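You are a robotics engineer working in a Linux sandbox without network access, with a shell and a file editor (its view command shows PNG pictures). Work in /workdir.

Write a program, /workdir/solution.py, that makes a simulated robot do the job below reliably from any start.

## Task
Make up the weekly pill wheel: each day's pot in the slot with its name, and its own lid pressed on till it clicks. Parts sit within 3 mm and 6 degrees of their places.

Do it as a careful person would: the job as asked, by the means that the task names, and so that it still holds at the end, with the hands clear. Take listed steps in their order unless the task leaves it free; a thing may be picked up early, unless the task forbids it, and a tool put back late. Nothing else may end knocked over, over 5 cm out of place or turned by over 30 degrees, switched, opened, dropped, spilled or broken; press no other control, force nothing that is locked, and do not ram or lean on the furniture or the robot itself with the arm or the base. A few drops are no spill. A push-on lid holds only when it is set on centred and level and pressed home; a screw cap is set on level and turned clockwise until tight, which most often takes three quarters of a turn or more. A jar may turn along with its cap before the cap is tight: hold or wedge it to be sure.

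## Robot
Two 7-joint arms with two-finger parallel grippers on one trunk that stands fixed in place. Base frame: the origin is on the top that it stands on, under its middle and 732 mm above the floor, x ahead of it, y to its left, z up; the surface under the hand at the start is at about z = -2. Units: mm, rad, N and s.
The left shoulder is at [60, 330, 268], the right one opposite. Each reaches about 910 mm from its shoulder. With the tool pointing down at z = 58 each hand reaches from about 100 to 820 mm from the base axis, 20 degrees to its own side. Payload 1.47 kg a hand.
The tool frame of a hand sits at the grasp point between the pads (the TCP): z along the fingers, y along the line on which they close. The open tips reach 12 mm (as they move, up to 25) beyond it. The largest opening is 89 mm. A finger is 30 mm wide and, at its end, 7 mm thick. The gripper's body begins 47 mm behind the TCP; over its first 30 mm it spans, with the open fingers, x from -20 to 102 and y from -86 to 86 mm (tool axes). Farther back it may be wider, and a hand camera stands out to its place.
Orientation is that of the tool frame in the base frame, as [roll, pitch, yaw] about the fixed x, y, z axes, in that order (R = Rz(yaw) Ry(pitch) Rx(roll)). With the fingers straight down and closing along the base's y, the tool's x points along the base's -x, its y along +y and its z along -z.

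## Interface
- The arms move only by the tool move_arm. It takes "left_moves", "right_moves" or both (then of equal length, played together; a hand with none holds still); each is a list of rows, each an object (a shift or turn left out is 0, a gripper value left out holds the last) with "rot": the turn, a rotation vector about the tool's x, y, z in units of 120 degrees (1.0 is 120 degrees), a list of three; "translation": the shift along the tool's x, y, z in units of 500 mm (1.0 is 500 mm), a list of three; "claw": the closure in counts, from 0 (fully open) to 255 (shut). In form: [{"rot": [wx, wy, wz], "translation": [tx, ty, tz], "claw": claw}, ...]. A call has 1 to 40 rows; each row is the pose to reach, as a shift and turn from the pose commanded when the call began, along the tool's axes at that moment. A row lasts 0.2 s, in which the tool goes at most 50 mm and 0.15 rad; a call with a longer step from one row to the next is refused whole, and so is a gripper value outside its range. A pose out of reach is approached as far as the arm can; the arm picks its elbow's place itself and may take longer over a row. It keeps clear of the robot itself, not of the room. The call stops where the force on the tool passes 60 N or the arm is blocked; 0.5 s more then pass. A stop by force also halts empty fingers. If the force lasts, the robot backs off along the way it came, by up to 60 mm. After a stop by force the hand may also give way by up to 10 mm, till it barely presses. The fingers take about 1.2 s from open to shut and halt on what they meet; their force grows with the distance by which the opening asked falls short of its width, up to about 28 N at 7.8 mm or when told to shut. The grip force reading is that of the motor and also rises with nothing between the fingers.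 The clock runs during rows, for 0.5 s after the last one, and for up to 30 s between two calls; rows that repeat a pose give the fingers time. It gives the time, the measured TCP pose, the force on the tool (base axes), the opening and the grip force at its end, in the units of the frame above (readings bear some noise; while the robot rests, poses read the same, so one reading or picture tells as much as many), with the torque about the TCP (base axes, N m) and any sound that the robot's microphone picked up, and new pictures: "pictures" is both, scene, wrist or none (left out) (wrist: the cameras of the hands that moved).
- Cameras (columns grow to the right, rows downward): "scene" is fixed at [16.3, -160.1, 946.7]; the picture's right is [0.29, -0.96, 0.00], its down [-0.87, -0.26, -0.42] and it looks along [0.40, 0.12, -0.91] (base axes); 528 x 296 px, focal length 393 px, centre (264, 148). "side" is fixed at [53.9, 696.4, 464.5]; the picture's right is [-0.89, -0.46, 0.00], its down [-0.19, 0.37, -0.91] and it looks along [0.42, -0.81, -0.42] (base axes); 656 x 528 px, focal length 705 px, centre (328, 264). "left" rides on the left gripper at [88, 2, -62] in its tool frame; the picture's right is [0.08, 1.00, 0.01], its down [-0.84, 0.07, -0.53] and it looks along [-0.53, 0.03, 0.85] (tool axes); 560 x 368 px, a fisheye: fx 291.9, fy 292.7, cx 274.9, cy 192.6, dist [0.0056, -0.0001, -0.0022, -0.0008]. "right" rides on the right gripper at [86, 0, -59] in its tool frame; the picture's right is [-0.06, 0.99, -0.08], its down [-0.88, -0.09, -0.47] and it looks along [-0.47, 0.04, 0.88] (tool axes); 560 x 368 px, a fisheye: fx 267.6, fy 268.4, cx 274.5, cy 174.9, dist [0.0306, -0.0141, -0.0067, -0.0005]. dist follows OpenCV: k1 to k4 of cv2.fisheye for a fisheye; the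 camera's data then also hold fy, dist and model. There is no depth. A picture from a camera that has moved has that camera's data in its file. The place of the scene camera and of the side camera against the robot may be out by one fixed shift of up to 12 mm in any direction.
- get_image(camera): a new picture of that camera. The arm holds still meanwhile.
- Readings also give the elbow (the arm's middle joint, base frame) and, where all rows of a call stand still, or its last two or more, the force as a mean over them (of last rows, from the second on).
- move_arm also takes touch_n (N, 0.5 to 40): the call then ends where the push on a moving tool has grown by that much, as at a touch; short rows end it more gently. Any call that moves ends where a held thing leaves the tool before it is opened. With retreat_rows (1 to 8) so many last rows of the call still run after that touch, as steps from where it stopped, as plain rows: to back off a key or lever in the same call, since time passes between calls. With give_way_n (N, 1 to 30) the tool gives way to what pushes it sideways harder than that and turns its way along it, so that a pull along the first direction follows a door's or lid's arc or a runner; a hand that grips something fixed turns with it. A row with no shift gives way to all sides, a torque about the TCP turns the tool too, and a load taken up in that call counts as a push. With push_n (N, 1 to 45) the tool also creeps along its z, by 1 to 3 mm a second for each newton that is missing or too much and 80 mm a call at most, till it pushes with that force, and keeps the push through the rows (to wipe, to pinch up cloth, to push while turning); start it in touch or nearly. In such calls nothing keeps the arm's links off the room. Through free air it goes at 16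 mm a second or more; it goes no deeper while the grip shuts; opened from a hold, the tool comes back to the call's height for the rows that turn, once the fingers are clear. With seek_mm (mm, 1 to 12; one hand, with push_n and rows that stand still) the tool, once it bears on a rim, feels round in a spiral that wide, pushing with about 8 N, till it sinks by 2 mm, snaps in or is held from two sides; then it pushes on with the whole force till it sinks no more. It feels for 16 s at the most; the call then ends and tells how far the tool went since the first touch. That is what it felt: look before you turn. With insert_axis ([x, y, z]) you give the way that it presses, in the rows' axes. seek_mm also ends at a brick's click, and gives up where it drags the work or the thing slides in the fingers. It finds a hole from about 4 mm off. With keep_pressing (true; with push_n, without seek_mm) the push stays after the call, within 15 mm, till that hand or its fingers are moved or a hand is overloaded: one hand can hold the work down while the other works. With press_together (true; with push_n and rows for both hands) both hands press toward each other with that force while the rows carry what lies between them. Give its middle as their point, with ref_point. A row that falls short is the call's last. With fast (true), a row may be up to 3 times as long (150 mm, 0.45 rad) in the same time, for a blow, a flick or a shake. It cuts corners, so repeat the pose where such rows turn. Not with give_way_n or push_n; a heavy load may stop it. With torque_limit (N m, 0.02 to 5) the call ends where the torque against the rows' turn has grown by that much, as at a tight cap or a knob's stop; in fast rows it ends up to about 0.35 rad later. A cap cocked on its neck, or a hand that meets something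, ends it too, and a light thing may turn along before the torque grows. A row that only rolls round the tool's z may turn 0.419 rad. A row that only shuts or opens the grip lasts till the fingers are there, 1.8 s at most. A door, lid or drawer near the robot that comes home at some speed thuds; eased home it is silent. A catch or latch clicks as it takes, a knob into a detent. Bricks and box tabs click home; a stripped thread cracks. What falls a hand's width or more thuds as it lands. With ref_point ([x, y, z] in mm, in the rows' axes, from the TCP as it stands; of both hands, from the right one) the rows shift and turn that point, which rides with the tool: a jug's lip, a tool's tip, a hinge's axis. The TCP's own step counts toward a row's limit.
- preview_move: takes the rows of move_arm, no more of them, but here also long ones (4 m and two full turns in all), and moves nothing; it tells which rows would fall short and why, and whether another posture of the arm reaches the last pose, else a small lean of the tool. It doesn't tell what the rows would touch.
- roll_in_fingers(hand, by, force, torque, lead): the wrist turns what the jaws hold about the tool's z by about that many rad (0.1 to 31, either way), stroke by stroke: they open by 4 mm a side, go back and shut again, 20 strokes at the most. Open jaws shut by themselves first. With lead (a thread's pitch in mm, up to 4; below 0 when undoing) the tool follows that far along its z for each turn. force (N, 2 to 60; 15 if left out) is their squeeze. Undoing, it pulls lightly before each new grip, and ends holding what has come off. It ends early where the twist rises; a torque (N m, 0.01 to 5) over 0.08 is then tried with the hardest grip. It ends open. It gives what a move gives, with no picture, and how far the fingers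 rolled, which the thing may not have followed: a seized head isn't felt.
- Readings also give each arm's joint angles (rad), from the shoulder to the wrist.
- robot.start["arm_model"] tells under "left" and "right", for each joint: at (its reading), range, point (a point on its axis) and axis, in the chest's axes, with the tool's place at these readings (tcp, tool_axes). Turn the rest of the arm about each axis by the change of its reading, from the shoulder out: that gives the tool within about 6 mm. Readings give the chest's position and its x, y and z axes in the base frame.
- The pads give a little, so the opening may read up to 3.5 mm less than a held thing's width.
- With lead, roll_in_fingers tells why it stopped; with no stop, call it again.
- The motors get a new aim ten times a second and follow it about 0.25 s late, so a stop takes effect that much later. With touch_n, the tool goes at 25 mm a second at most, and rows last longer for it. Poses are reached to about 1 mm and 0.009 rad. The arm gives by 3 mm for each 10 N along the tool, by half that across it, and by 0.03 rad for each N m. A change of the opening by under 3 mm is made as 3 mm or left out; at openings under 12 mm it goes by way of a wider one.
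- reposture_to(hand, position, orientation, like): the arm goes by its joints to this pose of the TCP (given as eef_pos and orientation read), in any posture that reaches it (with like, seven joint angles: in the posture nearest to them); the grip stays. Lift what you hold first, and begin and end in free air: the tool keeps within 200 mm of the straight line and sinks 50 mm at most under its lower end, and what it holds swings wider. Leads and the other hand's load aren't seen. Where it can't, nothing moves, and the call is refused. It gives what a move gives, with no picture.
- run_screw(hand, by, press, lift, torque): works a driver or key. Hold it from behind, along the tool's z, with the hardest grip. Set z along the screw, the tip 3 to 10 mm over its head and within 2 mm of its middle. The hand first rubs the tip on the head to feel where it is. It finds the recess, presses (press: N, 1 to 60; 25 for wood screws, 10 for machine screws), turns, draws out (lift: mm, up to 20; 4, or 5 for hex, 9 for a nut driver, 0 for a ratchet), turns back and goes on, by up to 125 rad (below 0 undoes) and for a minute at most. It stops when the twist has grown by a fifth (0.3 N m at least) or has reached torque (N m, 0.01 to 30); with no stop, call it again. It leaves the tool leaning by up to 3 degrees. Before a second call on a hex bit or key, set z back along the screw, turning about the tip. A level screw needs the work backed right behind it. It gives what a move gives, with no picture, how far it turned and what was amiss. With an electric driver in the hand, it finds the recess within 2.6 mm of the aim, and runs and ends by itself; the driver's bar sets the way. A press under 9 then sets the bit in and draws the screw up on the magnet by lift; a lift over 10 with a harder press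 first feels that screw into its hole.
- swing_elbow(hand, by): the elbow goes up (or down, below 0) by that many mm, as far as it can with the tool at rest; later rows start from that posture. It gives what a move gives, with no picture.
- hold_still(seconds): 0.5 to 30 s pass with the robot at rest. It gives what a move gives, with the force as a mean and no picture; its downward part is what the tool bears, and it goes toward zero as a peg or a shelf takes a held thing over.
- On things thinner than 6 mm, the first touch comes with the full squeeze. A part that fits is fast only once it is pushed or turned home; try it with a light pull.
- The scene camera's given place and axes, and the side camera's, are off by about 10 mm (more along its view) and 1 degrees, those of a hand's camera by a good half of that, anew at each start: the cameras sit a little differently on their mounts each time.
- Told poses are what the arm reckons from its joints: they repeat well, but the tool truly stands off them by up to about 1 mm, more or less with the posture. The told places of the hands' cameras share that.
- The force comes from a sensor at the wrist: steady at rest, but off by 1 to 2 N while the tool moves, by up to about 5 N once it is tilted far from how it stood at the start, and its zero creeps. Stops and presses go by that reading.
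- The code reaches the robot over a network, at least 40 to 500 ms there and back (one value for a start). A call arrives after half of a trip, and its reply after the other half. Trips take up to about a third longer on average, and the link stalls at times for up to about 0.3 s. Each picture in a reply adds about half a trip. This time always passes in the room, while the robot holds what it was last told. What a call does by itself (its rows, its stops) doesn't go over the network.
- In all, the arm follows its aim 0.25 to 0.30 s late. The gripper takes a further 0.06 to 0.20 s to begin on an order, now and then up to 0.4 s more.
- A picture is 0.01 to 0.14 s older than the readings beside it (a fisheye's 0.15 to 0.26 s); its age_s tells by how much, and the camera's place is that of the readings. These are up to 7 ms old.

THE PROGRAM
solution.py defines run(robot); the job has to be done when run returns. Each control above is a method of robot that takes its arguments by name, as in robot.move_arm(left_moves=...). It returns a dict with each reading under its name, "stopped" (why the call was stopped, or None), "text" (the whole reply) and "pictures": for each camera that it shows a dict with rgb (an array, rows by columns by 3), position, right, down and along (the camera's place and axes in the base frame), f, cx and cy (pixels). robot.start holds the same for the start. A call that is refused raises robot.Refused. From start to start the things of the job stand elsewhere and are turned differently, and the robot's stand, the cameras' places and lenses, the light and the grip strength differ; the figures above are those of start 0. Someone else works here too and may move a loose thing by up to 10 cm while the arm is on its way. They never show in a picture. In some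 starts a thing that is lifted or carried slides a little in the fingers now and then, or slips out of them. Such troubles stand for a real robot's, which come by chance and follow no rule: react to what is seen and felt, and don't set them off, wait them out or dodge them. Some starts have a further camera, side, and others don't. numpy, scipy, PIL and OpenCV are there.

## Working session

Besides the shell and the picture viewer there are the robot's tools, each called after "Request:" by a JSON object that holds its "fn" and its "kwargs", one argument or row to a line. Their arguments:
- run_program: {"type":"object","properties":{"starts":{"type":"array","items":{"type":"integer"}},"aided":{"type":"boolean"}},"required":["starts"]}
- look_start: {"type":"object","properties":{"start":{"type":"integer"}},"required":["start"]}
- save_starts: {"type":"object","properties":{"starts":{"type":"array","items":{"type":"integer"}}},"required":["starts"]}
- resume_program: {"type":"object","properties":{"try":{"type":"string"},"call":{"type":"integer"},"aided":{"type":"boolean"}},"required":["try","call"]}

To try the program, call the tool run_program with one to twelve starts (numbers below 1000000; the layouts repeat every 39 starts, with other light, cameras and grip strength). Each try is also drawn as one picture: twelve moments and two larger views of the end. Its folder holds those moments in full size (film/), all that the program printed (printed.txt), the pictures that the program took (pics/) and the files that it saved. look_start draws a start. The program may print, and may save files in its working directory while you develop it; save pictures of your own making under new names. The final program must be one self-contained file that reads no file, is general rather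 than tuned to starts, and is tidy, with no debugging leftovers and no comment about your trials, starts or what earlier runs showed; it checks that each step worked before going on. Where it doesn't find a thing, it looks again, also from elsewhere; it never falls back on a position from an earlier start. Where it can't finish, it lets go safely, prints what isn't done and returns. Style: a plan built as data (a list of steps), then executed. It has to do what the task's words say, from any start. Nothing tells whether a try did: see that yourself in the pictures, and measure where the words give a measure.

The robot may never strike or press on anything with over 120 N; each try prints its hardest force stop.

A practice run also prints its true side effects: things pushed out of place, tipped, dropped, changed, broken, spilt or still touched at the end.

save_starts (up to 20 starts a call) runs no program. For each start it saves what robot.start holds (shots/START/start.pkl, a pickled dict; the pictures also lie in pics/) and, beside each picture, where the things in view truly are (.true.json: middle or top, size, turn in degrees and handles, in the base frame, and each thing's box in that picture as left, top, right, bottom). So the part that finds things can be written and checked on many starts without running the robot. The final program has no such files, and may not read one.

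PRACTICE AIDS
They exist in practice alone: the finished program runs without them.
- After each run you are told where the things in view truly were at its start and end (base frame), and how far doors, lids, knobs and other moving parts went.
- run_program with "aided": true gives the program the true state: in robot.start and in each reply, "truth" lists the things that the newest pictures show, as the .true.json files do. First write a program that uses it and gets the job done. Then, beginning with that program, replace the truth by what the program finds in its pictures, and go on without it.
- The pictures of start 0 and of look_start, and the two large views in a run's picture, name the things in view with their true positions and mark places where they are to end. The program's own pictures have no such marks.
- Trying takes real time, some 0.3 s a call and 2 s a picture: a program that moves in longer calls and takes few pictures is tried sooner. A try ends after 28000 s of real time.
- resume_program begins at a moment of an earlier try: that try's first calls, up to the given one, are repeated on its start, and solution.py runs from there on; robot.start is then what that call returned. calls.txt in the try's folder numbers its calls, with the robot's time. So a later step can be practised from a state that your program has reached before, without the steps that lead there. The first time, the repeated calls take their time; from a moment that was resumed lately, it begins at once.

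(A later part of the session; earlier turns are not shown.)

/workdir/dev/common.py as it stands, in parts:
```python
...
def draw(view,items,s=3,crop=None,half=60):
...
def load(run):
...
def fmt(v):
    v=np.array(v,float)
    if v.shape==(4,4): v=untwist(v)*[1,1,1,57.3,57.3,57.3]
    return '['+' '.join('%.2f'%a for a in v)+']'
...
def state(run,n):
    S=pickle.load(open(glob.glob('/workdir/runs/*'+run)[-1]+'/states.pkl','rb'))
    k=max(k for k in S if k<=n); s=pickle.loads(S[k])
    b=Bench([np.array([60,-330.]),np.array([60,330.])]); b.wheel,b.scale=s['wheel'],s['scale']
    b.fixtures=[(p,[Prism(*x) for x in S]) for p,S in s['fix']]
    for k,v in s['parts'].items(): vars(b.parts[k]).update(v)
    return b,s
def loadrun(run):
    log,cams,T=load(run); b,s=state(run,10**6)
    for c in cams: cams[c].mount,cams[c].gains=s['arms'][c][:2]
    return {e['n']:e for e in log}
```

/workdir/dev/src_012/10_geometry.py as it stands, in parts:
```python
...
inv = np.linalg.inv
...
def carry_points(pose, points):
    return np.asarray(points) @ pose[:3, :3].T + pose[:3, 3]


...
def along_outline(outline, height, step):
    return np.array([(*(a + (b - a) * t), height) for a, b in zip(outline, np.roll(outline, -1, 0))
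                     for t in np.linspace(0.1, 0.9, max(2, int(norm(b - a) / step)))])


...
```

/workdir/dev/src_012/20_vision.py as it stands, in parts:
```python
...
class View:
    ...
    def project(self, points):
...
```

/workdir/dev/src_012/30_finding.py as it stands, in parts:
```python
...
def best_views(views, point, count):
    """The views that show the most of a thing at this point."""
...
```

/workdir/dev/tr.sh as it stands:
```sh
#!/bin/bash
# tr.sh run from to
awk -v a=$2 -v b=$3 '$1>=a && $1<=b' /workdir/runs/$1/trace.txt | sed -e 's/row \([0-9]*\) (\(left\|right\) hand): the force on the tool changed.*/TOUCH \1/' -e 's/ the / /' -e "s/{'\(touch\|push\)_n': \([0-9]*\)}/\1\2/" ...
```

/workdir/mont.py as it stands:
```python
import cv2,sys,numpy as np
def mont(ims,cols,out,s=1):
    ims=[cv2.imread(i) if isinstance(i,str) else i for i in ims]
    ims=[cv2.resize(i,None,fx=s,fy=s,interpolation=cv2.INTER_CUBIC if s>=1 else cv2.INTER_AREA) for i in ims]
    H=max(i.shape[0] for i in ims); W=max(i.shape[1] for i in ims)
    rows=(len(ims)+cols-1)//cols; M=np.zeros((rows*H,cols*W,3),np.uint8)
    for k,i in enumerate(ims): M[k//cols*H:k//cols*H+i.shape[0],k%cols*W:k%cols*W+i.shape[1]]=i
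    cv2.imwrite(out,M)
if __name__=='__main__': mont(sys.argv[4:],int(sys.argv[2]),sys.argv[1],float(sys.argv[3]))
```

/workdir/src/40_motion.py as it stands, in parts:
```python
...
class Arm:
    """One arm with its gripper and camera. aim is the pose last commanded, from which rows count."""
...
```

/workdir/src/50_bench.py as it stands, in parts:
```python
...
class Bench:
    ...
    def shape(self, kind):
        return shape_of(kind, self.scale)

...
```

Request:
{"fn": "run_program", "kwargs": {
  "starts": [142,101,102,104,106,107,108,109,111,112,113,114]
}}

```text
start 142: the program ran to its end; ended at 706 s after 417 calls; force stops 0; side effects: none; picture: runs/018_start142/film.png
truly, at the start (base frame, mm): pill wheel base middle [278.0, 292.0, 8.0], turned -63.0 degrees; monday pot middle [107.0, 436.0, 14.0], turned -111.0 degrees; tuesday pot middle [155.0, 582.0, 14.0], turned 88.0 degrees; wednesday pot middle [212.0, 129.0, 14.0], turned -117.0 degrees; thursday pot middle [200.0, 461.0, 14.0], turned 110.0 degrees; friday pot middle [-25.0, 537.0, 8.0], turned 72.0 degrees; saturday pot middle [252.0, 651.0, 8.0], turned -2.0 degrees; sunday pot middle [303.0, -21.0, 14.0], turned -167.0 degrees; monday lid middle [318.0, 472.0, 9.0], turned 38.0 degrees; tuesday lid middle [384.0, 37.0, 9.0], turned -90.0 degrees; wednesday lid middle [185.0, 41.0, 6.0], turned -77.0 degrees; thursday lid middle [409.0, 172.0, 9.0], turned 155.0 degrees; friday lid middle [356.0, 177.0, 9.0], turned 77.0 degrees; saturday lid middle [217.0, -50.0, 7.0], turned -83.0 degrees; sunday lid middle [334.0, 589.0, 9.0], turned 162.0 degrees; grey lid board middle [326.0, 81.0, -5.0], turned -77.0 degrees
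truly, at the end (base frame, mm): pill wheel base middle [279.0, 292.0, 8.0], turned -64.0 degrees; monday pot middle [243.0, 273.0, 30.0], turned -64.0 degrees; tuesday pot middle [243.0, 309.0, 30.0], turned -115.0 degrees; wednesday pot middle [270.0, 332.0, 30.0], turned -166.0 degrees; thursday pot middle [305.0, 324.0, 30.0], turned 142.0 degrees; friday pot middle [320.0, 292.0, 30.0], turned 91.0 degrees; saturday pot middle [305.0, 260.0, 30.0], turned 39.0 degrees; sunday pot middle [271.0, 251.0, 30.0], turned -12.0 degrees; monday lid middle [243.0, 273.0, 50.0], turned -64.0 degrees; tuesday lid middle [243.0, 309.0, 50.0], turned -115.0 degrees; wednesday lid middle [270.0, 332.0, 50.0], turned -166.0 degrees; thursday lid middle [305.0, 324.0, 51.0], turned 142.0 degrees; friday lid middle [320.0, 292.0, 51.0], turned 91.0 degrees; saturday lid middle [305.0, 260.0, 50.0], turned 39.0 degrees; sunday lid middle [271.0, 251.0, 51.0], turned -12.0 degrees; white pot board middle [223.0, 519.0, -5.0], turned -77.0 degrees
131 Trying to seat the Tuesday pot: the Tuesday pot is not where it was seen
216 Trying to seat the Thursday pot: the Thursday pot did not go down into its place
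417 The pill wheel is made up.

start 101: the program ran to its end; ended at 574 s after 345 calls; force stops 0; side effects: none; picture: runs/018_start101/film.png
truly, at the start (base frame, mm): pill wheel base middle [371.0, 62.0, 11.0], turned -156.0 degrees; monday pot middle [359.0, 347.0, 15.0], turned -74.0 degrees; tuesday pot middle [201.0, 214.0, 13.0], turned 36.0 degrees; wednesday pot middle [472.0, 384.0, 12.0], turned -26.0 degrees; thursday pot middle [307.0, 244.0, 15.0], turned -78.0 degrees; friday pot middle [435.0, 211.0, 15.0], turned 124.0 degrees; saturday pot middle [413.0, -97.0, 15.0], turned -132.0 degrees; sunday pot middle [290.0, 354.0, 15.0], turned -80.0 degrees; monday lid middle [227.0, 384.0, 10.0], turned -68.0 degrees; tuesday lid middle [414.0, -223.0, 10.0], turned -39.0 degrees; wednesday lid middle [236.0, -96.0, 9.0], turned -166.0 degrees; thursday lid middle [348.0, -241.0, 10.0], turned -7.0 degrees; friday lid middle [504.0, -94.0, 8.0], turned 91.0 degrees; saturday lid middle [236.0, -283.0, 5.0], turned -129.0 degrees; sunday lid middle [509.0, -203.0, 9.0], turned 61.0 degrees; pill wheel leaflet middle [638.0, 125.0, 117.0], turned -83.0 degrees
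truly, at the end (base frame, mm): pill wheel base middle [371.0, 62.0, 11.0], turned -156.0 degrees; monday pot middle [354.0, 102.0, 34.0], turned -156.0 degrees; tuesday pot middle [392.0, 101.0, 34.0], turned 153.0 degrees; wednesday pot middle [414.0, 70.0, 34.0], turned 101.0 degrees; thursday pot middle [405.0, 34.0, 34.0], turned 50.0 degrees; friday pot middle [371.0, 19.0, 34.0], turned -2.0 degrees; saturday pot middle [337.0, 36.0, 34.0], turned -53.0 degrees; sunday pot middle [329.0, 73.0, 34.0], turned -104.0 degrees; monday lid middle [354.0, 102.0, 55.0], turned -156.0 degrees; tuesday lid middle [392.0, 101.0, 55.0], turned 153.0 degrees; wednesday lid middle [414.0, 70.0, 55.0], turned 101.0 degrees; thursday lid middle [405.0, 34.0, 55.0], turned 49.0 degrees; friday lid middle [371.0, 19.0, 55.0], turned -1.0 degrees; saturday lid middle [337.0, 36.0, 55.0], turned -53.0 degrees; sunday lid middle [329.0, 73.0, 55.0], turned -104.0 degrees; muslin cloth middle [234.0, 531.0, 16.0], its own corners [[254.0, 541.0, -6.0], [228.0, 419.0, -6.0], [308.0, 486.0, -6.0], [225.0, 656.0, -6.0]], 25% lying open
136 Trying to seat the Wednesday pot: the Wednesday pot did not go down into its place
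345 The pill wheel is made up.

start 102: the program ran to its end; ended at 710 s after 422 calls; force stops 0; side effects: none; picture: runs/018_start102/film.png
truly, at the start (base frame, mm): pill wheel base middle [359.0, -15.0, 15.0], turned -107.0 degrees; monday pot middle [567.0, 291.0, 17.0], turned -33.0 degrees; tuesday pot middle [342.0, 162.0, 20.0], turned 6.0 degrees; wednesday pot middle [619.0, 180.0, 14.0], turned 14.0 degrees; thursday pot middle [378.0, 279.0, 20.0], turned -110.0 degrees; friday pot middle [216.0, 265.0, 14.0], turned -179.0 degrees; saturday pot middle [426.0, 130.0, 20.0], turned -148.0 degrees; sunday pot middle [292.0, -175.0, 20.0], turned 79.0 degrees; monday lid middle [407.0, -341.0, 15.0], turned -98.0 degrees; tuesday lid middle [168.0, -239.0, 13.0], turned 3.0 degrees; wednesday lid middle [201.0, -102.0, 12.0], turned -18.0 degrees; thursday lid middle [421.0, -202.0, 15.0], turned -110.0 degrees; friday lid middle [278.0, 145.0, 15.0], turned 70.0 degrees; saturday lid middle [200.0, -312.0, 15.0], turned 96.0 degrees; sunday lid middle [357.0, -189.0, 15.0], turned -95.0 degrees; white pot board middle [408.0, 210.0, 1.0], turned -102.0 degrees
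truly, at the end (base frame, mm): pill wheel base middle [359.0, -14.0, 15.0], turned -107.0 degrees; monday pot middle [319.0, -2.0, 37.0], turned -107.0 degrees; tuesday pot middle [344.0, 25.0, 37.0], turned -158.0 degrees; wednesday pot middle [380.0, 23.0, 37.0], turned 150.0 degrees; thursday pot middle [402.0, -7.0, 37.0], turned 99.0 degrees; friday pot middle [391.0, -44.0, 37.0], turned 48.0 degrees; saturday pot middle [357.0, -56.0, 37.0], turned -4.0 degrees; sunday pot middle [325.0, -38.0, 37.0], turned -55.0 degrees; monday lid middle [319.0, -2.0, 58.0], turned -107.0 degrees; tuesday lid middle [344.0, 25.0, 58.0], turned -158.0 degrees; wednesday lid middle [380.0, 23.0, 58.0], turned 150.0 degrees; thursday lid middle [402.0, -7.0, 58.0], turned 99.0 degrees; friday lid middle [391.0, -44.0, 58.0], turned 47.0 degrees; saturday lid middle [357.0, -56.0, 58.0], turned -4.0 degrees; sunday lid middle [324.0, -38.0, 58.0], turned -56.0 degrees; saline vial middle [270.0, -504.0, 31.0], turned -81.0 degrees
117 Trying to seat the Wednesday pot: the Wednesday pot is out of reach
260 Trying to click the Tuesday lid on: the fingers did not get down round the Tuesday lid
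422 The pill wheel is made up.

start 104: the program ran to its end; ended at 514 s after 324 calls; force stops 0; side effects: none; picture: runs/018_start104/film.png
truly, at the start (base frame, mm): pill wheel base middle [382.0, -82.0, 15.0], turned -86.0 degrees; monday pot middle [384.0, 203.0, 20.0], turned -74.0 degrees; tuesday pot middle [271.0, 95.0, 20.0], turned -74.0 degrees; wednesday pot middle [429.0, 257.0, 20.0], turned -87.0 degrees; thursday pot middle [446.0, -202.0, 20.0], turned -98.0 degrees; friday pot middle [263.0, 192.0, 20.0], turned -76.0 degrees; saturday pot middle [392.0, 106.0, 20.0], turned -75.0 degrees; sunday pot middle [323.0, 197.0, 20.0], turned -87.0 degrees; monday lid middle [495.0, -370.0, 15.0], turned -113.0 degrees; tuesday lid middle [562.0, -331.0, 15.0], turned 50.0 degrees; wednesday lid middle [344.0, -261.0, 15.0], turned -89.0 degrees; thursday lid middle [526.0, -247.0, 15.0], turned -93.0 degrees; friday lid middle [455.0, 84.0, 15.0], turned -16.0 degrees; saturday lid middle [282.0, -392.0, 9.0], turned 80.0 degrees; sunday lid middle [395.0, -392.0, 15.0], turned -152.0 degrees; grey lid board middle [439.0, -303.0, 0.0], turned -86.0 degrees
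truly, at the end (base frame, mm): pill wheel base middle [381.0, -81.0, 15.0], turned -85.0 degrees; monday pot middle [338.0, -85.0, 39.0], turned -85.0 degrees; tuesday pot middle [352.0, -49.0, 39.0], turned -136.0 degrees; wednesday pot middle [388.0, -37.0, 39.0], turned 172.0 degrees; thursday pot middle [420.0, -59.0, 39.0], turned 121.0 degrees; friday pot middle [424.0, -97.0, 39.0], turned 69.0 degrees; saturday pot middle [395.0, -123.0, 39.0], turned 18.0 degrees; sunday pot middle [357.0, -119.0, 39.0], turned -34.0 degrees; monday lid middle [338.0, -85.0, 60.0], turned -85.0 degrees; tuesday lid middle [352.0, -49.0, 60.0], turned -136.0 degrees; wednesday lid middle [388.0, -37.0, 60.0], turned 172.0 degrees; thursday lid middle [420.0, -59.0, 60.0], turned 120.0 degrees; friday lid middle [424.0, -97.0, 60.0], turned 69.0 degrees; saturday lid middle [395.0, -123.0, 60.0], turned 18.0 degrees; sunday lid middle [357.0, -119.0, 60.0], turned -34.0 degrees; filter cap middle [379.0, -552.0, 17.0], turned -97.0 degrees
324 The pill wheel is made up.

start 106: the program ran to its end; ended at 641 s after 333 calls; force stops 0; side effects: none; picture: runs/018_start106/film.png
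truly, at the start (base frame, mm): pill wheel base middle [256.0, 51.0, 17.0], turned 74.0 degrees; monday pot middle [364.0, 333.0, 22.0], turned -76.0 degrees; tuesday pot middle [464.0, 327.0, 22.0], turned -75.0 degrees; wednesday pot middle [462.0, 188.0, 22.0], turned -70.0 degrees; thursday pot middle [286.0, 202.0, 22.0], turned 167.0 degrees; friday pot middle [200.0, 281.0, 22.0], turned -13.0 degrees; saturday pot middle [370.0, 231.0, 22.0], turned -77.0 degrees; sunday pot middle [279.0, 354.0, 22.0], turned 84.0 degrees; monday lid middle [326.0, -91.0, 16.0], turned -16.0 degrees; tuesday lid middle [348.0, -253.0, 16.0], turned -70.0 degrees; wednesday lid middle [229.0, -127.0, 16.0], turned -129.0 degrees; thursday lid middle [423.0, -247.0, 16.0], turned 55.0 degrees; friday lid middle [259.0, -296.0, 13.0], turned -117.0 degrees; saturday lid middle [234.0, -211.0, 16.0], turned -56.0 degrees; sunday lid middle [466.0, -78.0, 16.0], turned -142.0 degrees; pill wheel leaflet middle [612.0, 72.0, 137.0], turned -86.0 degrees
truly, at the end (base frame, mm): pill wheel base middle [256.0, 51.0, 17.0], turned 74.0 degrees; monday pot middle [302.0, 37.0, 42.0], turned 74.0 degrees; tuesday pot middle [274.0, 8.0, 42.0], turned 23.0 degrees; wednesday pot middle [233.0, 10.0, 42.0], turned -29.0 degrees; thursday pot middle [210.0, 44.0, 42.0], turned -80.0 degrees; friday pot middle [222.0, 83.0, 42.0], turned -132.0 degrees; saturday pot middle [259.0, 98.0, 42.0], turned 177.0 degrees; sunday pot middle [295.0, 77.0, 42.0], turned 125.0 degrees; monday lid middle [302.0, 37.0, 65.0], turned 74.0 degrees; tuesday lid middle [274.0, 8.0, 65.0], turned 23.0 degrees; wednesday lid middle [233.0, 10.0, 65.0], turned -29.0 degrees; thursday lid middle [210.0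, 44.0, 65.0], turned -80.0 degrees; friday lid middle [222.0, 83.0, 65.0], turned -131.0 degrees; saturday lid middle [259.0, 98.0, 65.0], turned 177.0 degrees; sunday lid middle [295.0, 77.0, 65.0], turned 126.0 degrees; muslin cloth middle [239.0, 517.0, 21.0], its own corners [[259.0, 527.0, -1.0], [231.0, 406.0, -1.0], [312.0, 471.0, -1.0], [233.0, 642.0, -1.0]], 25% lying open
83 Trying to seat the Monday pot: the Monday pot is not where it was seen
333 The pill wheel is made up.

start 107: the program ran to its end; ended at 598 s after 365 calls; force stops 0; side effects: none; picture: runs/018_start107/film.png
truly, at the start (base frame, mm): pill wheel base middle [326.0, 5.0, 17.0], turned -76.0 degrees; monday pot middle [416.0, 345.0, 18.0], turned -62.0 degrees; tuesday pot middle [202.0, 163.0, 22.0], turned -73.0 degrees; wednesday pot middle [453.0, 267.0, 20.0], turned -113.0 degrees; thursday pot middle [274.0, 168.0, 22.0], turned -138.0 degrees; friday pot middle [158.0, 246.0, 22.0], turned 101.0 degrees; saturday pot middle [254.0, 272.0, 22.0], turned 73.0 degrees; sunday pot middle [279.0, -150.0, 22.0], turned -20.0 degrees; monday lid middle [400.0, 150.0, 17.0], turned 23.0 degrees; tuesday lid middle [387.0, -271.0, 17.0], turned -85.0 degrees; wednesday lid middle [324.0, -347.0, 10.0], turned -8.0 degrees; thursday lid middle [471.0, -188.0, 17.0], turned 68.0 degrees; friday lid middle [471.0, -333.0, 10.0], turned -166.0 degrees; saturday lid middle [200.0, -288.0, 15.0], turned 28.0 degrees; sunday lid middle [365.0, -143.0, 17.0], turned 34.0 degrees; grey lid board middle [347.0, -230.0, 2.0], turned -84.0 degrees
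truly, at the end (base frame, mm): pill wheel base middle [326.0, 5.0, 17.0], turned -76.0 degrees; monday pot middle [281.0, -8.0, 42.0], turned -76.0 degrees; tuesday pot middle [289.0, 34.0, 42.0], turned -127.0 degrees; wednesday pot middle [325.0, 51.0, 42.0], turned -179.0 degrees; thursday pot middle [362.0, 35.0, 42.0], turned 130.0 degrees; friday pot middle [372.0, -4.0, 42.0], turned 78.0 degrees; saturday pot middle [347.0, -36.0, 42.0], turned 27.0 degrees; sunday pot middle [307.0, -37.0, 42.0], turned -25.0 degrees; monday lid middle [281.0, -8.0, 64.0], turned -76.0 degrees; tuesday lid middle [289.0, 34.0, 64.0], turned -127.0 degrees; wednesday lid middle [325.0, 51.0, 64.0], turned -179.0 degrees; thursday lid middle [362.0, 35.0, 64.0], turned 130.0 degrees; friday lid middle [372.0, -4.0, 64.0], turned 78.0 degrees; saturday lid middle [347.0, -36.0, 64.0], turned 27.0 degrees; sunday lid middle [307.0, -37.0, 64.0], turned -25.0 degrees; filter cap middle [266.0, -529.0, 17.0], turned -97.0 degrees
149 Trying to seat the Friday pot: the arm was stopped: stopped in row 5 (right hand): the held thing left the tool; the commanded pose is now the measured one
365 The pill wheel is made up.

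start 108: the program ran to its end; ended at 778 s after 378 calls; force stops 0; side effects: none; picture: runs/018_start108/film.png
truly, at the start (base frame, mm): pill wheel base middle [367.0, 45.0, 15.0], turned -71.0 degrees; monday pot middle [366.0, 333.0, 20.0], turned -35.0 degrees; tuesday pot middle [232.0, 191.0, 20.0], turned 9.0 degrees; wednesday pot middle [487.0, 279.0, 20.0], turned -88.0 degrees; thursday pot middle [308.0, 190.0, 20.0], turned 161.0 degrees; friday pot middle [212.0, 272.0, 17.0], turned 152.0 degrees; saturday pot middle [476.0, -276.0, 20.0], turned -133.0 degrees; sunday pot middle [482.0, 382.0, 16.0], turned 20.0 degrees; monday lid middle [335.0, -144.0, 15.0], turned -89.0 degrees; tuesday lid middle [390.0, -278.0, 15.0], turned 176.0 degrees; wednesday lid middle [216.0, -104.0, 11.0], turned 100.0 degrees; thursday lid middle [419.0, 176.0, 15.0], turned -125.0 degrees; friday lid middle [285.0, -252.0, 15.0], turned -179.0 degrees; saturday lid middle [419.0, -95.0, 15.0], turned 128.0 degrees; sunday lid middle [218.0, -277.0, 11.0], turned -68.0 degrees; saline vial middle [383.0, -399.0, 32.0], turned -95.0 degrees
truly, at the end (base frame, mm): pill wheel base middle [367.0, 45.0, 15.0], turned -72.0 degrees; monday pot middle [326.0, 31.0, 38.0], turned -72.0 degrees; tuesday pot middle [331.0, 69.0, 38.0], turned -123.0 degrees; wednesday pot middle [364.0, 89.0, 38.0], turned -174.0 degrees; thursday pot middle [399.0, 75.0, 38.0], turned 134.0 degrees; friday pot middle [412.0, 40.0, 38.0], turned 83.0 degrees; saturday pot middle [390.0, 8.0, 38.0], turned 31.0 degrees; sunday pot middle [352.0, 4.0, 38.0], turned -20.0 degrees; monday lid middle [326.0, 31.0, 60.0], turned -72.0 degrees; tuesday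 lid middle [331.0, 69.0, 60.0], turned -123.0 degrees; wednesday lid middle [364.0, 89.0, 60.0], turned -175.0 degrees; thursday lid middle [399.0, 75.0, 60.0], turned 134.0 degrees; friday lid middle [412.0, 40.0, 60.0], turned 83.0 degrees; saturday lid middle [390.0, 8.0, 60.0], turned 31.0 degrees; sunday lid middle [352.0, 4.0, 60.0], turned -21.0 degrees; muslin cloth middle [281.0, 502.0, 19.0], its own corners [[301.0, 510.0, -2.0], [267.0, 391.0, -2.0], [351.0, 452.0, -2.0], [281.0, 627.0, -2.0]], 25% lying open
191 Trying to seat the Sunday pot: the fingers did not get down round the Sunday pot
298 Trying to click the Friday lid on: the Friday lid did not go down into its place
378 The pill wheel is made up.

start 109: the program ran to its end; ended at 551 s after 340 calls; force stops 0; side effects: none; picture: runs/018_start109/film.png
truly, at the start (base frame, mm): pill wheel base middle [390.0, -39.0, 11.0], turned -72.0 degrees; monday pot middle [394.0, 259.0, 16.0], turned 115.0 degrees; tuesday pot middle [504.0, -330.0, 16.0], turned 13.0 degrees; wednesday pot middle [486.0, 250.0, 10.0], turned 128.0 degrees; thursday pot middle [359.0, 123.0, 16.0], turned -180.0 degrees; friday pot middle [190.0, 252.0, 12.0], turned -5.0 degrees; saturday pot middle [437.0, 120.0, 16.0], turned -137.0 degrees; sunday pot middle [308.0, 232.0, 16.0], turned 94.0 degrees; monday lid middle [257.0, -195.0, 12.0], turned 49.0 degrees; tuesday lid middle [259.0, -393.0, 5.0], turned 144.0 degrees; wednesday lid middle [244.0, 92.0, 12.0], turned -101.0 degrees; thursday lid middle [351.0, -221.0, 12.0], turned 94.0 degrees; friday lid middle [423.0, -366.0, 10.0], turned -38.0 degrees; saturday lid middle [298.0, -319.0, 12.0], turned -85.0 degrees;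 sunday lid middle [430.0, -223.0, 12.0], turned 10.0 degrees; white pot board middle [344.0, 189.0, -2.0], turned -84.0 degrees
truly, at the end (base frame, mm): pill wheel base middle [390.0, -39.0, 11.0], turned -72.0 degrees; monday pot middle [351.0, -51.0, 33.0], turned -72.0 degrees; tuesday pot middle [356.0, -16.0, 33.0], turned -123.0 degrees; wednesday pot middle [386.0, 1.0, 33.0], turned -175.0 degrees; thursday pot middle [420.0, -10.0, 33.0], turned 134.0 degrees; friday pot middle [432.0, -44.0, 33.0], turned 82.0 degrees; saturday pot middle [412.0, -74.0, 33.0], turned 31.0 degrees; sunday pot middle [375.0, -77.0, 33.0], turned -21.0 degrees; monday lid middle [351.0, -51.0, 53.0], turned -72.0 degrees; tuesday lid middle [356.0, -16.0, 53.0], turned -123.0 degrees; wednesday lid middle [386.0, 1.0, 53.0], turned -175.0 degrees; thursday lid middle [420.0, -10.0, 53.0], turned 134.0 degrees; friday lid middle [432.0, -44.0, 53.0], turned 82.0 degrees; saturday lid middle [412.0, -74.0, 53.0], turned 31.0 degrees; sunday lid middle [375.0, -77.0, 53.0], turned -21.0 degrees; jet cone middle [284.0, -552.0, 20.0], turned -37.0 degrees
340 The pill wheel is made up.

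start 111: the program ran to its end; ended at 696 s after 354 calls; force stops 0; side effects: none; picture: runs/018_start111/film.png
truly, at the start (base frame, mm): pill wheel base middle [340.0, 52.0, 8.0], turned -103.0 degrees; monday pot middle [483.0, 289.0, 11.0], turned -90.0 degrees; tuesday pot middle [190.0, 237.0, 10.0], turned 110.0 degrees; wednesday pot middle [440.0, 304.0, 13.0], turned -89.0 degrees; thursday pot middle [469.0, 374.0, 7.0], turned -168.0 degrees; friday pot middle [381.0, 324.0, 13.0], turned 64.0 degrees; saturday pot middle [407.0, 186.0, 13.0], turned 26.0 degrees; sunday pot middle [221.0, 342.0, 13.0], turned -132.0 degrees; monday lid middle [196.0, -206.0, 7.0], turned -164.0 degrees; tuesday lid middle [190.0, -293.0, 2.0], turned -150.0 degrees; wednesday lid middle [474.0, -231.0, 6.0], turned 131.0 degrees; thursday lid middle [447.0, -123.0, 8.0], turned -180.0 degrees; friday lid middle [294.0, -309.0, 4.0], turned 125.0 degrees; saturday lid middle [192.0, -95.0, 5.0], turned -92.0 degrees; sunday lid middle [377.0, -142.0, 8.0], turned -73.0 degrees; white pot board middle [343.0, 258.0, -6.0], turned -91.0 degrees
truly, at the end (base frame, mm): pill wheel base middle [340.0, 52.0, 8.0], turned -103.0 degrees; monday pot middle [299.0, 61.0, 31.0], turned -103.0 degrees; tuesday pot middle [321.0, 91.0, 31.0], turned -154.0 degrees; wednesday pot middle [359.0, 91.0, 31.0], turned 155.0 degrees; thursday pot middle [382.0, 63.0, 31.0], turned 103.0 degrees; friday pot middle [373.0, 26.0, 31.0], turned 52.0 degrees; saturday pot middle [341.0, 10.0, 31.0], turned 0.0 degrees; sunday pot middle [307.0, 26.0, 31.0], turned -51.0 degrees; monday lid middle [299.0, 61.0, 52.0], turned -103.0 degrees; tuesday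 lid middle [321.0, 91.0, 52.0], turned -154.0 degrees; wednesday lid middle [359.0, 91.0, 52.0], turned 155.0 degrees; thursday lid middle [382.0, 63.0, 52.0], turned 103.0 degrees; friday lid middle [373.0, 26.0, 52.0], turned 52.0 degrees; saturday lid middle [341.0, 10.0, 52.0], turned 0.0 degrees; sunday lid middle [307.0, 26.0, 52.0], turned -51.0 degrees; jet cone middle [289.0, -484.0, 16.0], turned -65.0 degrees
354 The pill wheel is made up.

start 112: the program ran to its end; ended at 2457 s after 1543 calls; force stops 0; side effects: none; picture: runs/018_start112/film.png
truly, at the start (base frame, mm): pill wheel base middle [385.0, 58.0, 16.0], turned -99.0 degrees; monday pot middle [620.0, 361.0, 15.0], turned -58.0 degrees; tuesday pot middle [354.0, -226.0, 21.0], turned -73.0 degrees; wednesday pot middle [546.0, 289.0, 21.0], turned 37.0 degrees; thursday pot middle [380.0, 254.0, 21.0], turned -95.0 degrees; friday pot middle [301.0, 413.0, 19.0], turned -99.0 degrees; saturday pot middle [265.0, -190.0, 21.0], turned 24.0 degrees; sunday pot middle [421.0, 405.0, 19.0], turned 173.0 degrees; monday lid middle [318.0, -55.0, 16.0], turned 73.0 degrees; tuesday lid middle [424.0, -251.0, 16.0], turned -37.0 degrees; wednesday lid middle [243.0, -41.0, 16.0], turned -108.0 degrees; thursday lid middle [428.0, -120.0, 16.0], turned -110.0 degrees; friday lid middle [465.0, 196.0, 16.0], turned 81.0 degrees; saturday lid middle [172.0, -169.0, 14.0], turned 48.0 degrees; sunday lid middle [287.0, 238.0, 16.0], turned -121.0 degrees; white pot board middle [422.0, 293.0, 3.0], turned -103.0 degrees
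truly, at the end (base frame, mm): pill wheel base middle [381.0, 66.0, 16.0], turned -99.0 degrees; monday pot middle [620.0, 361.0, 15.0], turned -58.0 degrees; tuesday pot middle [359.0, 99.0, 45.0], turned -153.0 degrees; wednesday pot middle [397.0, 105.0, 39.0], turned 159.0 degrees; thursday pot middle [421.0, 78.0, 39.0], turned 107.0 degrees; friday pot middle [415.0, 41.0, 39.0], turned 55.0 degrees; saturday pot middle [384.0, 25.0, 39.0], turned 4.0 degrees; sunday pot middle [350.0, 37.0, 39.0], turned -48.0 degrees; monday lid middle [318.0, -55.0, 16.0], turned 73.0 degrees; tuesday lid middle [366.0, 84.0, 57.0], turned -152.0 degrees; wednesday lid middle [397.0, 105.0, 59.0], turned 158.0 degrees; thursday lid middle [421.0, 78.0, 59.0], turned 106.0 degrees; friday lid middle [415.0, 41.0, 59.0], turned 55.0 degrees; saturday lid middle [384.0, 25.0, 59.0], turned 4.0 degrees; sunday lid middle [350.0, 37.0, 59.0], turned -48.0 degrees; saline vial middle [281.0, -489.0, 34.0], turned -103.0 degrees
81 Trying to seat the Monday pot: the Monday pot is out of reach
141 Trying to seat the Monday pot: the Monday pot is out of reach
183 Trying to seat the Monday pot: the Monday pot is not where it was seen
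231 Trying to seat the Monday pot: the fingers did not get hold of the Monday pot
266 Trying to seat the Monday pot: the Monday pot is not where it was seen
327 Trying to seat the Monday pot: the Monday pot is out of reach
352 Trying to seat the Wednesday pot: the arm was stopped: stopped in row 6 (left hand): the held thing left the tool; the commanded pose is now the measured one
609 Trying to seat the Monday pot: the Monday pot is out of reach
663 Trying to seat the Monday pot: the Monday pot is out of reach
775 Trying to seat the Monday pot: the arm was stopped: stopped in row 5 (left hand): the held thing left the tool; the commanded pose is now the measured one
830 Trying to seat the Monday pot: the Monday pot is out of reach
878 Trying to seat the Monday pot: the Monday pot is out of reach
926 Trying to seat the Monday pot: the Monday pot is out of reach
932 Trying to check the finished wheel: the Tuesday lid has clicked, but is not seen in its place
938 Trying to check the finished wheel: the Tuesday lid has clicked, but is not seen in its place
994 Trying to seat the Monday pot: the Monday pot is out of reach
1100 Trying to seat the Monday pot: the Monday pot is out of reach
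1206 Trying to seat the Monday pot: the Monday pot is out of reach
1312 Trying to seat the Monday pot: the Monday pot is out of reach
1428 Trying to seat the Monday pot: the Monday pot is out of reach
1529 Trying to seat the Monday pot: the Monday pot is out of reach
1535 Trying to check the finished wheel: the Tuesday lid has clicked, but is not seen in its place
1541 Trying to check the finished wheel: the Tuesday lid has clicked, but is not seen in its place
1543 Not done: seat the Monday pot; click the Monday lid on; check the finished wheel

start 113: the program ran to its end; ended at 710 s after 403 calls; force stops 0; side effects: none; picture: runs/018_start113/film.png
truly, at the start (base frame, mm): pill wheel base middle [311.0, -8.0, 14.0], turned 67.0 degrees; monday pot middle [552.0, 297.0, 13.0], turned -27.0 degrees; tuesday pot middle [470.0, 121.0, 19.0], turned 56.0 degrees; wednesday pot middle [537.0, 217.0, 18.0], turned 49.0 degrees; thursday pot middle [392.0, 122.0, 19.0], turned 119.0 degrees; friday pot middle [284.0, 306.0, 19.0], turned 135.0 degrees; saturday pot middle [246.0, -142.0, 19.0], turned 97.0 degrees; sunday pot middle [165.0, -215.0, 19.0], turned -173.0 degrees; monday lid middle [342.0, 165.0, 14.0], turned 76.0 degrees; tuesday lid middle [161.0, -140.0, 11.0], turned -62.0 degrees; wednesday lid middle [171.0, -317.0, 12.0], turned -149.0 degrees; thursday lid middle [455.0, -139.0, 8.0], turned 81.0 degrees; friday lid middle [293.0, -328.0, 14.0], turned 112.0 degrees; saturday lid middle [423.0, 270.0, 14.0], turned 161.0 degrees; sunday lid middle [377.0, -142.0, 14.0], turned 96.0 degrees; pill wheel leaflet middle [629.0, -18.0, 127.0], turned -102.0 degrees
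truly, at the end (base frame, mm): pill wheel base middle [311.0, -8.0, 14.0], turned 67.0 degrees; monday pot middle [349.0, -25.0, 35.0], turned 67.0 degrees; tuesday pot middle [323.0, -47.0, 35.0], turned 15.0 degrees; wednesday pot middle [287.0, -40.0, 35.0], turned -36.0 degrees; thursday pot middle [271.0, -9.0, 35.0], turned -88.0 degrees; friday pot middle [285.0, 24.0, 35.0], turned -139.0 degrees; saturday pot middle [320.0, 32.0, 35.0], turned 169.0 degrees; sunday pot middle [347.0, 12.0, 35.0], turned 118.0 degrees; monday lid middle [349.0, -25.0, 55.0], turned 67.0 degrees; tuesday lid middle [323.0, -47.0, 55.0], turned 15.0 degrees; wednesday lid middle [287.0, -40.0, 55.0], turned -36.0 degrees; thursday lid middle [271.0, -9.0, 55.0], turned -88.0 degrees; friday lid middle [285.0, 24.0, 55.0], turned -139.0 degrees; saturday lid middle [320.0, 32.0, 55.0], turned 169.0 degrees; sunday lid middle [347.0, 12.0, 55.0], turned 118.0 degrees; carrying handle middle [282.0, -599.0, 26.0], turned -120.0 degrees
116 Trying to seat the Wednesday pot: the Wednesday pot is not where it was seen
212 Trying to seat the Sunday pot: the fingers did not get down round the Sunday pot
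403 The pill wheel is made up.

start 114: the program ran to its end; ended at 589 s after 362 calls; force stops 0; side effects: none; picture: runs/018_start114/film.png
truly, at the start (base frame, mm): pill wheel base middle [305.0, -170.0, 16.0], turned -57.0 degrees; monday pot middle [374.0, 193.0, 19.0], turned 6.0 degrees; tuesday pot middle [215.0, 3.0, 22.0], turned -13.0 degrees; wednesday pot middle [412.0, 131.0, 22.0], turned -76.0 degrees; thursday pot middle [311.0, 9.0, 22.0], turned -71.0 degrees; friday pot middle [125.0, 74.0, 15.0], turned 136.0 degrees; saturday pot middle [430.0, -18.0, 22.0], turned 173.0 degrees; sunday pot middle [522.0, -432.0, 22.0], turned 176.0 degrees; monday lid middle [300.0, 140.0, 16.0], turned 123.0 degrees; tuesday lid middle [275.0, -361.0, 13.0], turned -30.0 degrees; wednesday lid middle [369.0, -337.0, 16.0], turned -90.0 degrees; thursday lid middle [517.0, -242.0, 13.0], turned -177.0 degrees; friday lid middle [430.0, -447.0, 16.0], turned 43.0 degrees; saturday lid middle [313.0, -449.0, 16.0], turned -72.0 degrees; sunday lid middle [444.0, -322.0, 16.0], turned -71.0 degrees; pill wheel leaflet middle [645.0, -98.0, 121.0], turned -72.0 degrees
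truly, at the end (base frame, mm): pill wheel base middle [305.0, -170.0, 16.0], turned -57.0 degrees; monday pot middle [268.0, -195.0, 41.0], turned -57.0 degrees; tuesday pot middle [263.0, -156.0, 41.0], turned -108.0 degrees; wednesday pot middle [290.0, -126.0, 41.0], turned -160.0 degrees; thursday pot middle [328.0, -131.0, 41.0], turned 149.0 degrees; friday pot middle [350.0, -164.0, 41.0], turned 98.0 degrees; saturday pot middle [339.0, -201.0, 41.0], turned 46.0 degrees; sunday pot middle [302.0, -215.0, 41.0], turned -5.0 degrees; monday lid middle [268.0, -195.0, 63.0], turned -57.0 degrees; tuesday lid middle [263.0, -156.0, 63.0], turned -108.0 degrees; wednesday lid middle [290.0, -126.0, 63.0], turned -159.0 degrees; thursday lid middle [328.0, -131.0, 63.0], turned 149.0 degrees; friday lid middle [350.0, -164.0, 63.0], turned 97.0 degrees; saturday lid middle [339.0, -201.0, 63.0], turned 46.0 degrees; sunday lid middle [302.0, -215.0, 63.0], turned -5.0 degrees; felt filter middle [333.0, -644.0, 14.0], turned -74.0 degrees
150 Trying to seat the Friday pot: the arm was stopped: stopped in row 6 (left hand): the held thing left the tool; the commanded pose is now the measured one
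362 The pill wheel is made up.
```

```bash
cd /workdir && dev/tr.sh 018_start112 70 100 170 | sed 's/np.float64//g'; sed -n '/def find_leaflet/,/^$/p' src/*.py; sed -n '/def find_leaflet/,+32p' src/30_finding.py | tail -n +2 | head -0; cat > dev/t19.py <<'E'
from common import *
class FA:
    def __init__(s,y): s.column=np.array([60.,y]); s.calibrated=True; s.parked=False; s.name='right' if y<0 else 'left'; s.side=np.sign(y)
    bearing=Arm.bearing; roll_for=Arm.roll_for; wrist_radius=Arm.wrist_radius
if __name__=='__main__':
  ims=[]
  for run,day in (('018_start112',0),('018_start102',2)):
    b,s=state(run,78); L=loadrun(run)
    pose,solids=b.fixtures[-1]; print(fmt(pose),solids[0].outline,b.parts['pot',day].pose[:3,3])
    P=b.parts['pot',day]
    for v in best_views([e['view'] for n,e in L.items() if 'view' in e and n<140],P.pose[:3,3],2):
        im=draw(v,[(b.shape('pot'),P.pose)],1)
        for u in v.project(carry_points(pose,along_outline(solids[0].outline,b.table-pose[2,3],6))): cv2.circle(im,tuple(np.round(u).astype(int)),1,(255,0,255),-1)
        ims.append(im)
  cv2.imwrite('/workdir/v/a.png',np.vstack([np.hstack(ims[:2]),np.hstack(ims[2:])]))
E
cd dev; OMP_NUM_THREADS=1 python3 t19.py
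```

```text
76 114  calib right [6.55 5.34 -5.52 -0.01 -0.07 0.41] 0.9758344609358702 [384.95 57.83 23.76 0.00 0.00 171.06]
76 114 ===== find pots and lids real 210
76 114  found Mopot 621 361 31 0 | Tupot 354 -226 38 0 | Wepot 547 289 37 0 | Thpot 380 255 36 0 | Frpot 297 414 34 16 | Sapot 265 -190 38 1 | Supot 422 410 34 17 | Molid
76 114 ===== seat Monday pot real 314
78 149  twisted right [ 1.8  0.8 -2.8  2.3  0.2  1.6 -0.5]
79 153  posture right True [ 0.2 -0.9 -0.6  2.3 -0.4  1.7  0.4]
81 155  move r 1  [0.42 0.44 0.20] F [-0.40 0.20 0.20] gap 0.0   
81 155 PRINT Trying to seat Monday pot: the Monday pot is out of reach
87 162  search Monday pot 2 [('426 407 7 172', (0.39))]
93 168  search Monday pot 2 []
def find_leaflet(views, wheel, table):
    """The card that leans behind the wheel, as (pose, solids): the plane on which the views agree."""
    across, up = np.meshgrid(np.arange(-420, 421, 5.0), np.arange(10, 150, 5.0))

[550.95 57.83 0.34 89.78 -7.42 -7.42] [[  0.           0.        ]
 [200.           0.        ]
 [178.68061749 285.        ]] [621.24018096 361.24190992  30.75995162]Traceback (most recent call last):
  File "/workdir/dev/t19.py", line 9, in <module>
    pose,solids=b.fixtures[-1]; print(fmt(pose),solids[0].outline,b.parts['pot',day].pose[:3,3])
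                                                                  ~~~~~~~~~~~~~~~~~~~~~~~^^^^^^
TypeError: 'NoneType' object is not subscriptable
```

View /workdir/v/a.png

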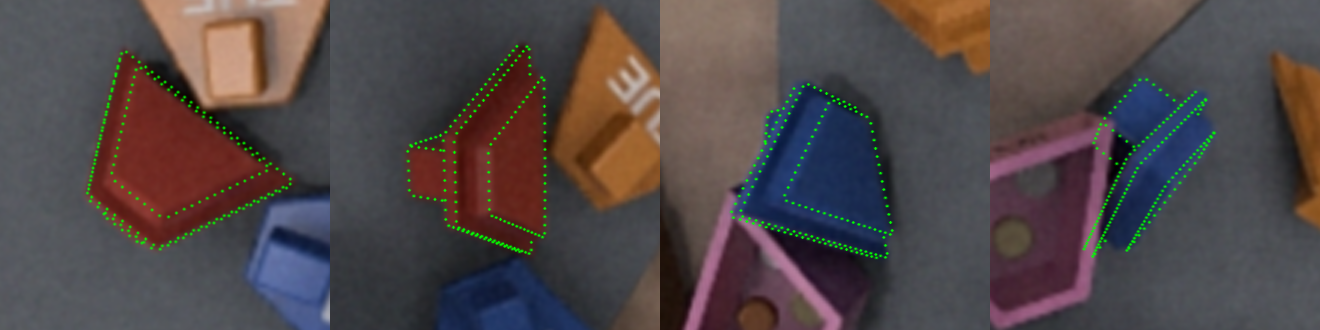

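```bash
cd /workdir && grep -h -A32 "^def find_leaflet" src/*.py | awk '/^def /{c++} c<2'; sed -n 1,54p src/30_finding.py; grep " found" runs/018_start102/trace.txt; grep -E "search|PRINT|grasp" runs/018_start102/trace.txt | head -12 | sed 's/np.float64//g' | cut -c1-150; cat > dev/t20.py <<'E'
from common import *
ims=[]
for run,pl in (('018_start112',(620,361,20)),('018_start102',(619,180,20))):
    b,s=state(run,78); L=loadrun(run)
    pose,solids=b.fixtures[-1]; print(fmt(pose),solids[0].bottom,solids[0].top)
    for v in best_views([e['view'] for n,e in L.items() if 'view' in e and n<140],np.array(pl),2):
        im=draw(v,[],1); C=carry_points(pose,solids[0].corners)
        for i,j in ((0,3),(0,2),(3,5),(2,5),(0,1),(3,4)):
            for u in v.project(np.linspace(C[i],C[j],80)): cv2.circle(im,tuple(np.round(u).astype(int)),1,(255,0,255),-1)
        ims.append(im)
while len(ims)<4: ims.append(ims[0]*0)
cv2.imwrite('/workdir/v/a.png',np.vstack([np.hstack(ims[:2]),np.hstack(ims[2:])]))
E
cd dev; OMP_NUM_THREADS=1 python3 t20.py
```

```text
def find_leaflet(views, wheel, table):
    """The card that leans behind the wheel, as (pose, solids): the plane on which the views agree."""
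    across, up = np.meshgrid(np.arange(-420, 421, 5.0), np.arange(10, 150, 5.0))

    def agreement(pose, lean):
        points = carry_points(pose, np.dstack([up * math.sin(lean), across, up * math.cos(lean)]))
        total, squares, count = 0, 0, 0
        for view in views:
            pixels = view.project(points)
            grey, valid = np.log(view.colours(pixels).mean(-1) + 12), view.shows(pixels)
            grey = np.tanh(8 * (cv2.GaussianBlur(grey, (0, 0), 0.8) - cv2.GaussianBlur(grey, (0, 0), 2.5))) * valid
            total, squares, count = total + grey, squares + grey ** 2, count + valid
        return ((total ** 2 - squares) / (count * (count - 1) + 2)).mean(0)

    def merit(plane):
        return agreement(foot(*plane[:2]), plane[2]).mean()

    def foot(distance, yaw):
        return shift(wheel[0, 3] + distance, wheel[1, 3], table) @ turn(z=yaw)

    best = max(itertools.product(range(90, 400, 10), np.arange(-6, 7) * 0.07, [0.5]), key=merit)
    best = max((np.add(best, np.multiply(k, (4, 0.025, 0.06))) for k in itertools.product((-1, 0, 1), repeat=3)),
               key=merit)
    pose, lean = foot(*best[:2]), best[2]
    printed = agreement(pose, lean)
    gain = np.r_[0, np.cumsum(printed - 0.15 * np.percentile(printed, 85))]
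    end = (gain - np.minimum.accumulate(gain)).argmax()
    right, left = across[0, gain[:end].argmin()] - 12, across[0, end - 1] + 12
    wedge = Prism([(0, 0), (200, 0), (285 * math.tan(lean), 285)], -left, -right)
    return pose @ turn(x=math.pi / 2), [wedge]


# ----------------------------------------------------------------------------------- finding things

TABLE_TOP = ((-120, 750), (-650, 780))
TUMBLED = 0.8  # the tilt from which a part counts as fallen over


def find_leaflet(views, wheel, table):
    """The card that leans behind the wheel, as (pose, solids): the plane on which the views agree."""
    across, up = np.meshgrid(np.arange(-420, 421, 5.0), np.arange(10, 150, 5.0))

    def agreement(pose, lean):
        points = carry_points(pose, np.dstack([up * math.sin(lean), across, up * math.cos(lean)]))
        total, squares, count = 0, 0, 0
        for view in views:
            pixels = view.project(points)
            grey, valid = np.log(view.colours(pixels).mean(-1) + 12), view.shows(pixels)
            grey = np.tanh(8 * (cv2.GaussianBlur(grey, (0, 0), 0.8) - cv2.GaussianBlur(grey, (0, 0), 2.5))) * valid
            total, squares, count = total + grey, squares + grey ** 2, count + valid
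        return ((total ** 2 - squares) / (count * (count - 1) + 2)).mean(0)

    def merit(plane):
        return agreement(foot(*plane[:2]), plane[2]).mean()

    def foot(distance, yaw):
        return shift(wheel[0, 3] + distance, wheel[1, 3], table) @ turn(z=yaw)

    best = max(itertools.product(range(90, 400, 10), np.arange(-6, 7) * 0.07, [0.5]), key=merit)
    best = max((np.add(best, np.multiply(k, (4, 0.025, 0.06))) for k in itertools.product((-1, 0, 1), repeat=3)),
               key=merit)
    pose, lean = foot(*best[:2]), best[2]
    printed = agreement(pose, lean)
    gain = np.r_[0, np.cumsum(printed - 0.15 * np.percentile(printed, 85))]
    end = (gain - np.minimum.accumulate(gain)).argmax()
    right, left = across[0, gain[:end].argmin()] - 12, across[0, end - 1] + 12
    wedge = Prism([(0, 0), (200, 0), (285 * math.tan(lean), 285)], -left, -right)
    return pose @ turn(x=math.pi / 2), [wedge]


def blobs(views, area, level, tint=None):
    """Places where something colourful of a part's size stands out on this level, the plainest first."""
    total, weights = 0, 0.15
    for view in views:
        rgb, valid, places = from_above(view, area, level + 18, 3.0)
        look = (appearance(rgb) * (0.4, 1, 1)).astype(np.float32)
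        ground = cv2.medianBlur(np.clip(look * 70 + (0, 128, 128), 0, 255).astype(np.uint8), 31)
        odd = np.tanh(4 * norm(look - (ground - np.float32((0, 128, 128))) / 70, axis=2))
        if tint is not None:
            odd *= np.exp(-(wrap(np.arctan2(look[..., 2], look[..., 1]) - azimuth(tint)) / 0.45) ** 4)
        valid[valid] = view.unblocked(places[valid])
        weight = valid * unit(view.eye - places)[..., 2] ** 4
        total, weights = total + weight * odd * np.clip(norm(look[..., 1:], axis=2) * 6 - 0.5, 0, 1), weights + weight
    response = cv2.GaussianBlur(total / weights, (0, 0), 3.0) - 0.5 * cv2.GaussianBlur(total / weights, (0, 0), 8.0)
    peaks = (response == ndimage.maximum_filter(response, 11)) & (response > 0.08)
    return places[peaks][np.argsort(-response[peaks])]
81 119  found Mopot 569 294 33 12 | Tupot 342 163 37 0 | Wepot 620 179 29 0 | Thpot 377 279 36 1 | Frpot 216 265 31 1 | Sapot 427 130 36 0 | Supot 291 -175 37 1 | Molid 406 -341 11 1 | Tulid 171 -239 9 20 | Welid 201 -102 9 26 | Thlid 421 -201 11 2 | Frlid 279 146 11 3 | Salid 199 -311 10 2 | Sulid 357 -188 11 1
82 119  grasp left ('wall', 0, 0, 0) True [568.93 294.10 32.63] tilt 12
101 168  grasp left ('wall', 0, 0, 0) True [342.31 162.67 36.54] tilt 0
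117 201 PRINT Trying to seat the Wednesday pot: the Wednesday pot is out of reach
123 207  search the Wednesday pot 2 [('619 181 30 1', (0.63))]
124 207  grasp left ('body', 1, 0.3, 0.6) False [618.73 181.25 29.99] tilt 1
143 246  grasp right ('wall', 0, 0, 0) True [504.56 24.01 32.32] tilt 0
160 277  grasp left ('wall', 1, 0, 0) True [377.46 279.24 35.62] tilt 1
175 301  grasp left ('body', 1, 0, -0.15) False [215.80 264.56 31.00] tilt 1
189 326  grasp left ('wall', 1, 0, 0) True [168.95 95.62 30.13] tilt 0
204 346  grasp left ('wall', 0, 0, 0) True [426.69 130.20 35.75] tilt 0
221 375  grasp right ('wall', 0, 0, 0) True [291.32 -174.81 36.57] tilt 1
236 399  grasp right ('ends', 1, 0, 0) True [406.31 -340.53 10.60] tilt 1
[550.95 57.83 0.34 89.78 -7.42 -7.42] -342.0 252.0
[538.85 -14.35 -1.87 89.65 -9.45 -9.45] -177.0 302.0
```

View /workdir/v/a.png

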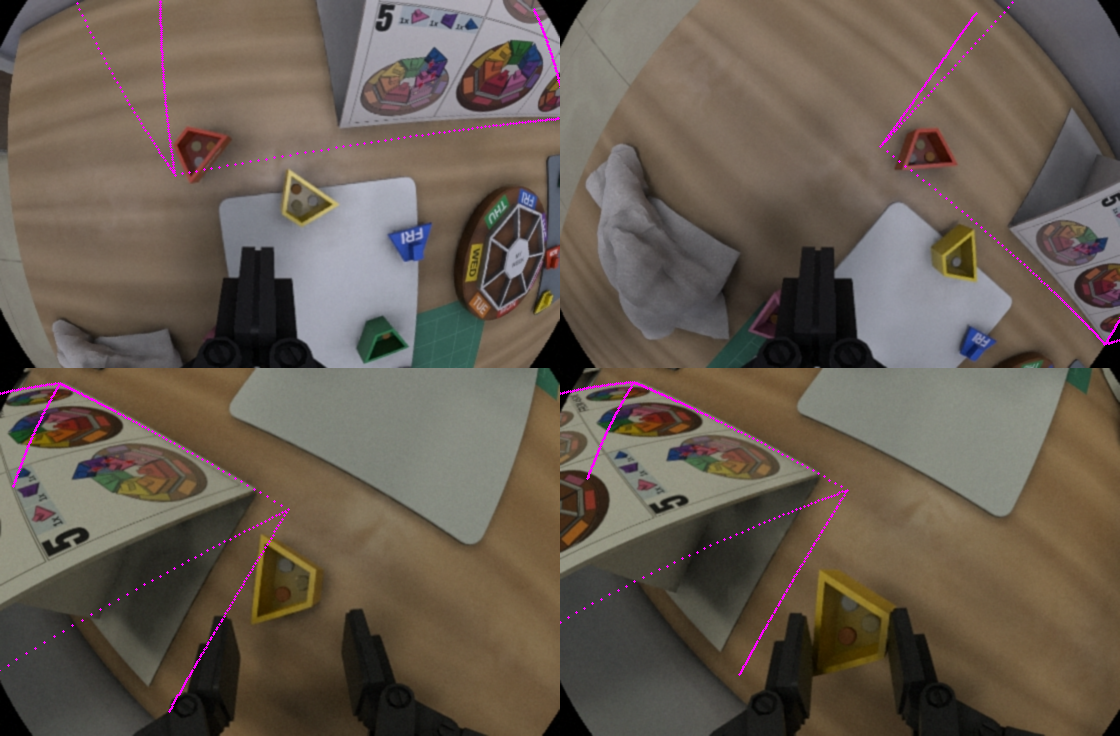

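```bash
cd /workdir && cat > dev/t21.py <<'E'
from common import *
import json
T={}
for n in range(39):
    for f in glob.glob('/workdir/shots/%d/pics/*.true.json'%n):
        t=json.load(open(f)); t=t if isinstance(t,list) else t.get('things',t)
        for x in t:
            if 'pill wheel leaflet' in x['name']: T[n]=x
print(T[0]); print(sorted(tuple(t['size']) for t in T.values()))
pickle.dump(T,open('leaf.pkl','wb'))
for r in sorted(glob.glob('/workdir/runs/01[28]_*')):
    n=int(r.split('start')[1])%39; b,s=state(r.split('/')[-1],10**6)
    if n in T:
        pose,solids=b.fixtures[-1]; c=carry_points(inv(pose),T[n]['centre']); w=max(T[n]['size'][:2])
        print(r[-7:],c.round(),'margins',round(c[2]-w/2-solids[0].bottom),round(solids[0].top-c[2]-w/2),end=' | ')
E
cd dev; OMP_NUM_THREADS=1 python3 t21.py
```

```text
Traceback (most recent call last):
  File "/workdir/dev/t21.py", line 9, in <module>
    print(T[0]); print(sorted(tuple(t['size']) for t in T.values()))
          ~^^^
KeyError: 0
```

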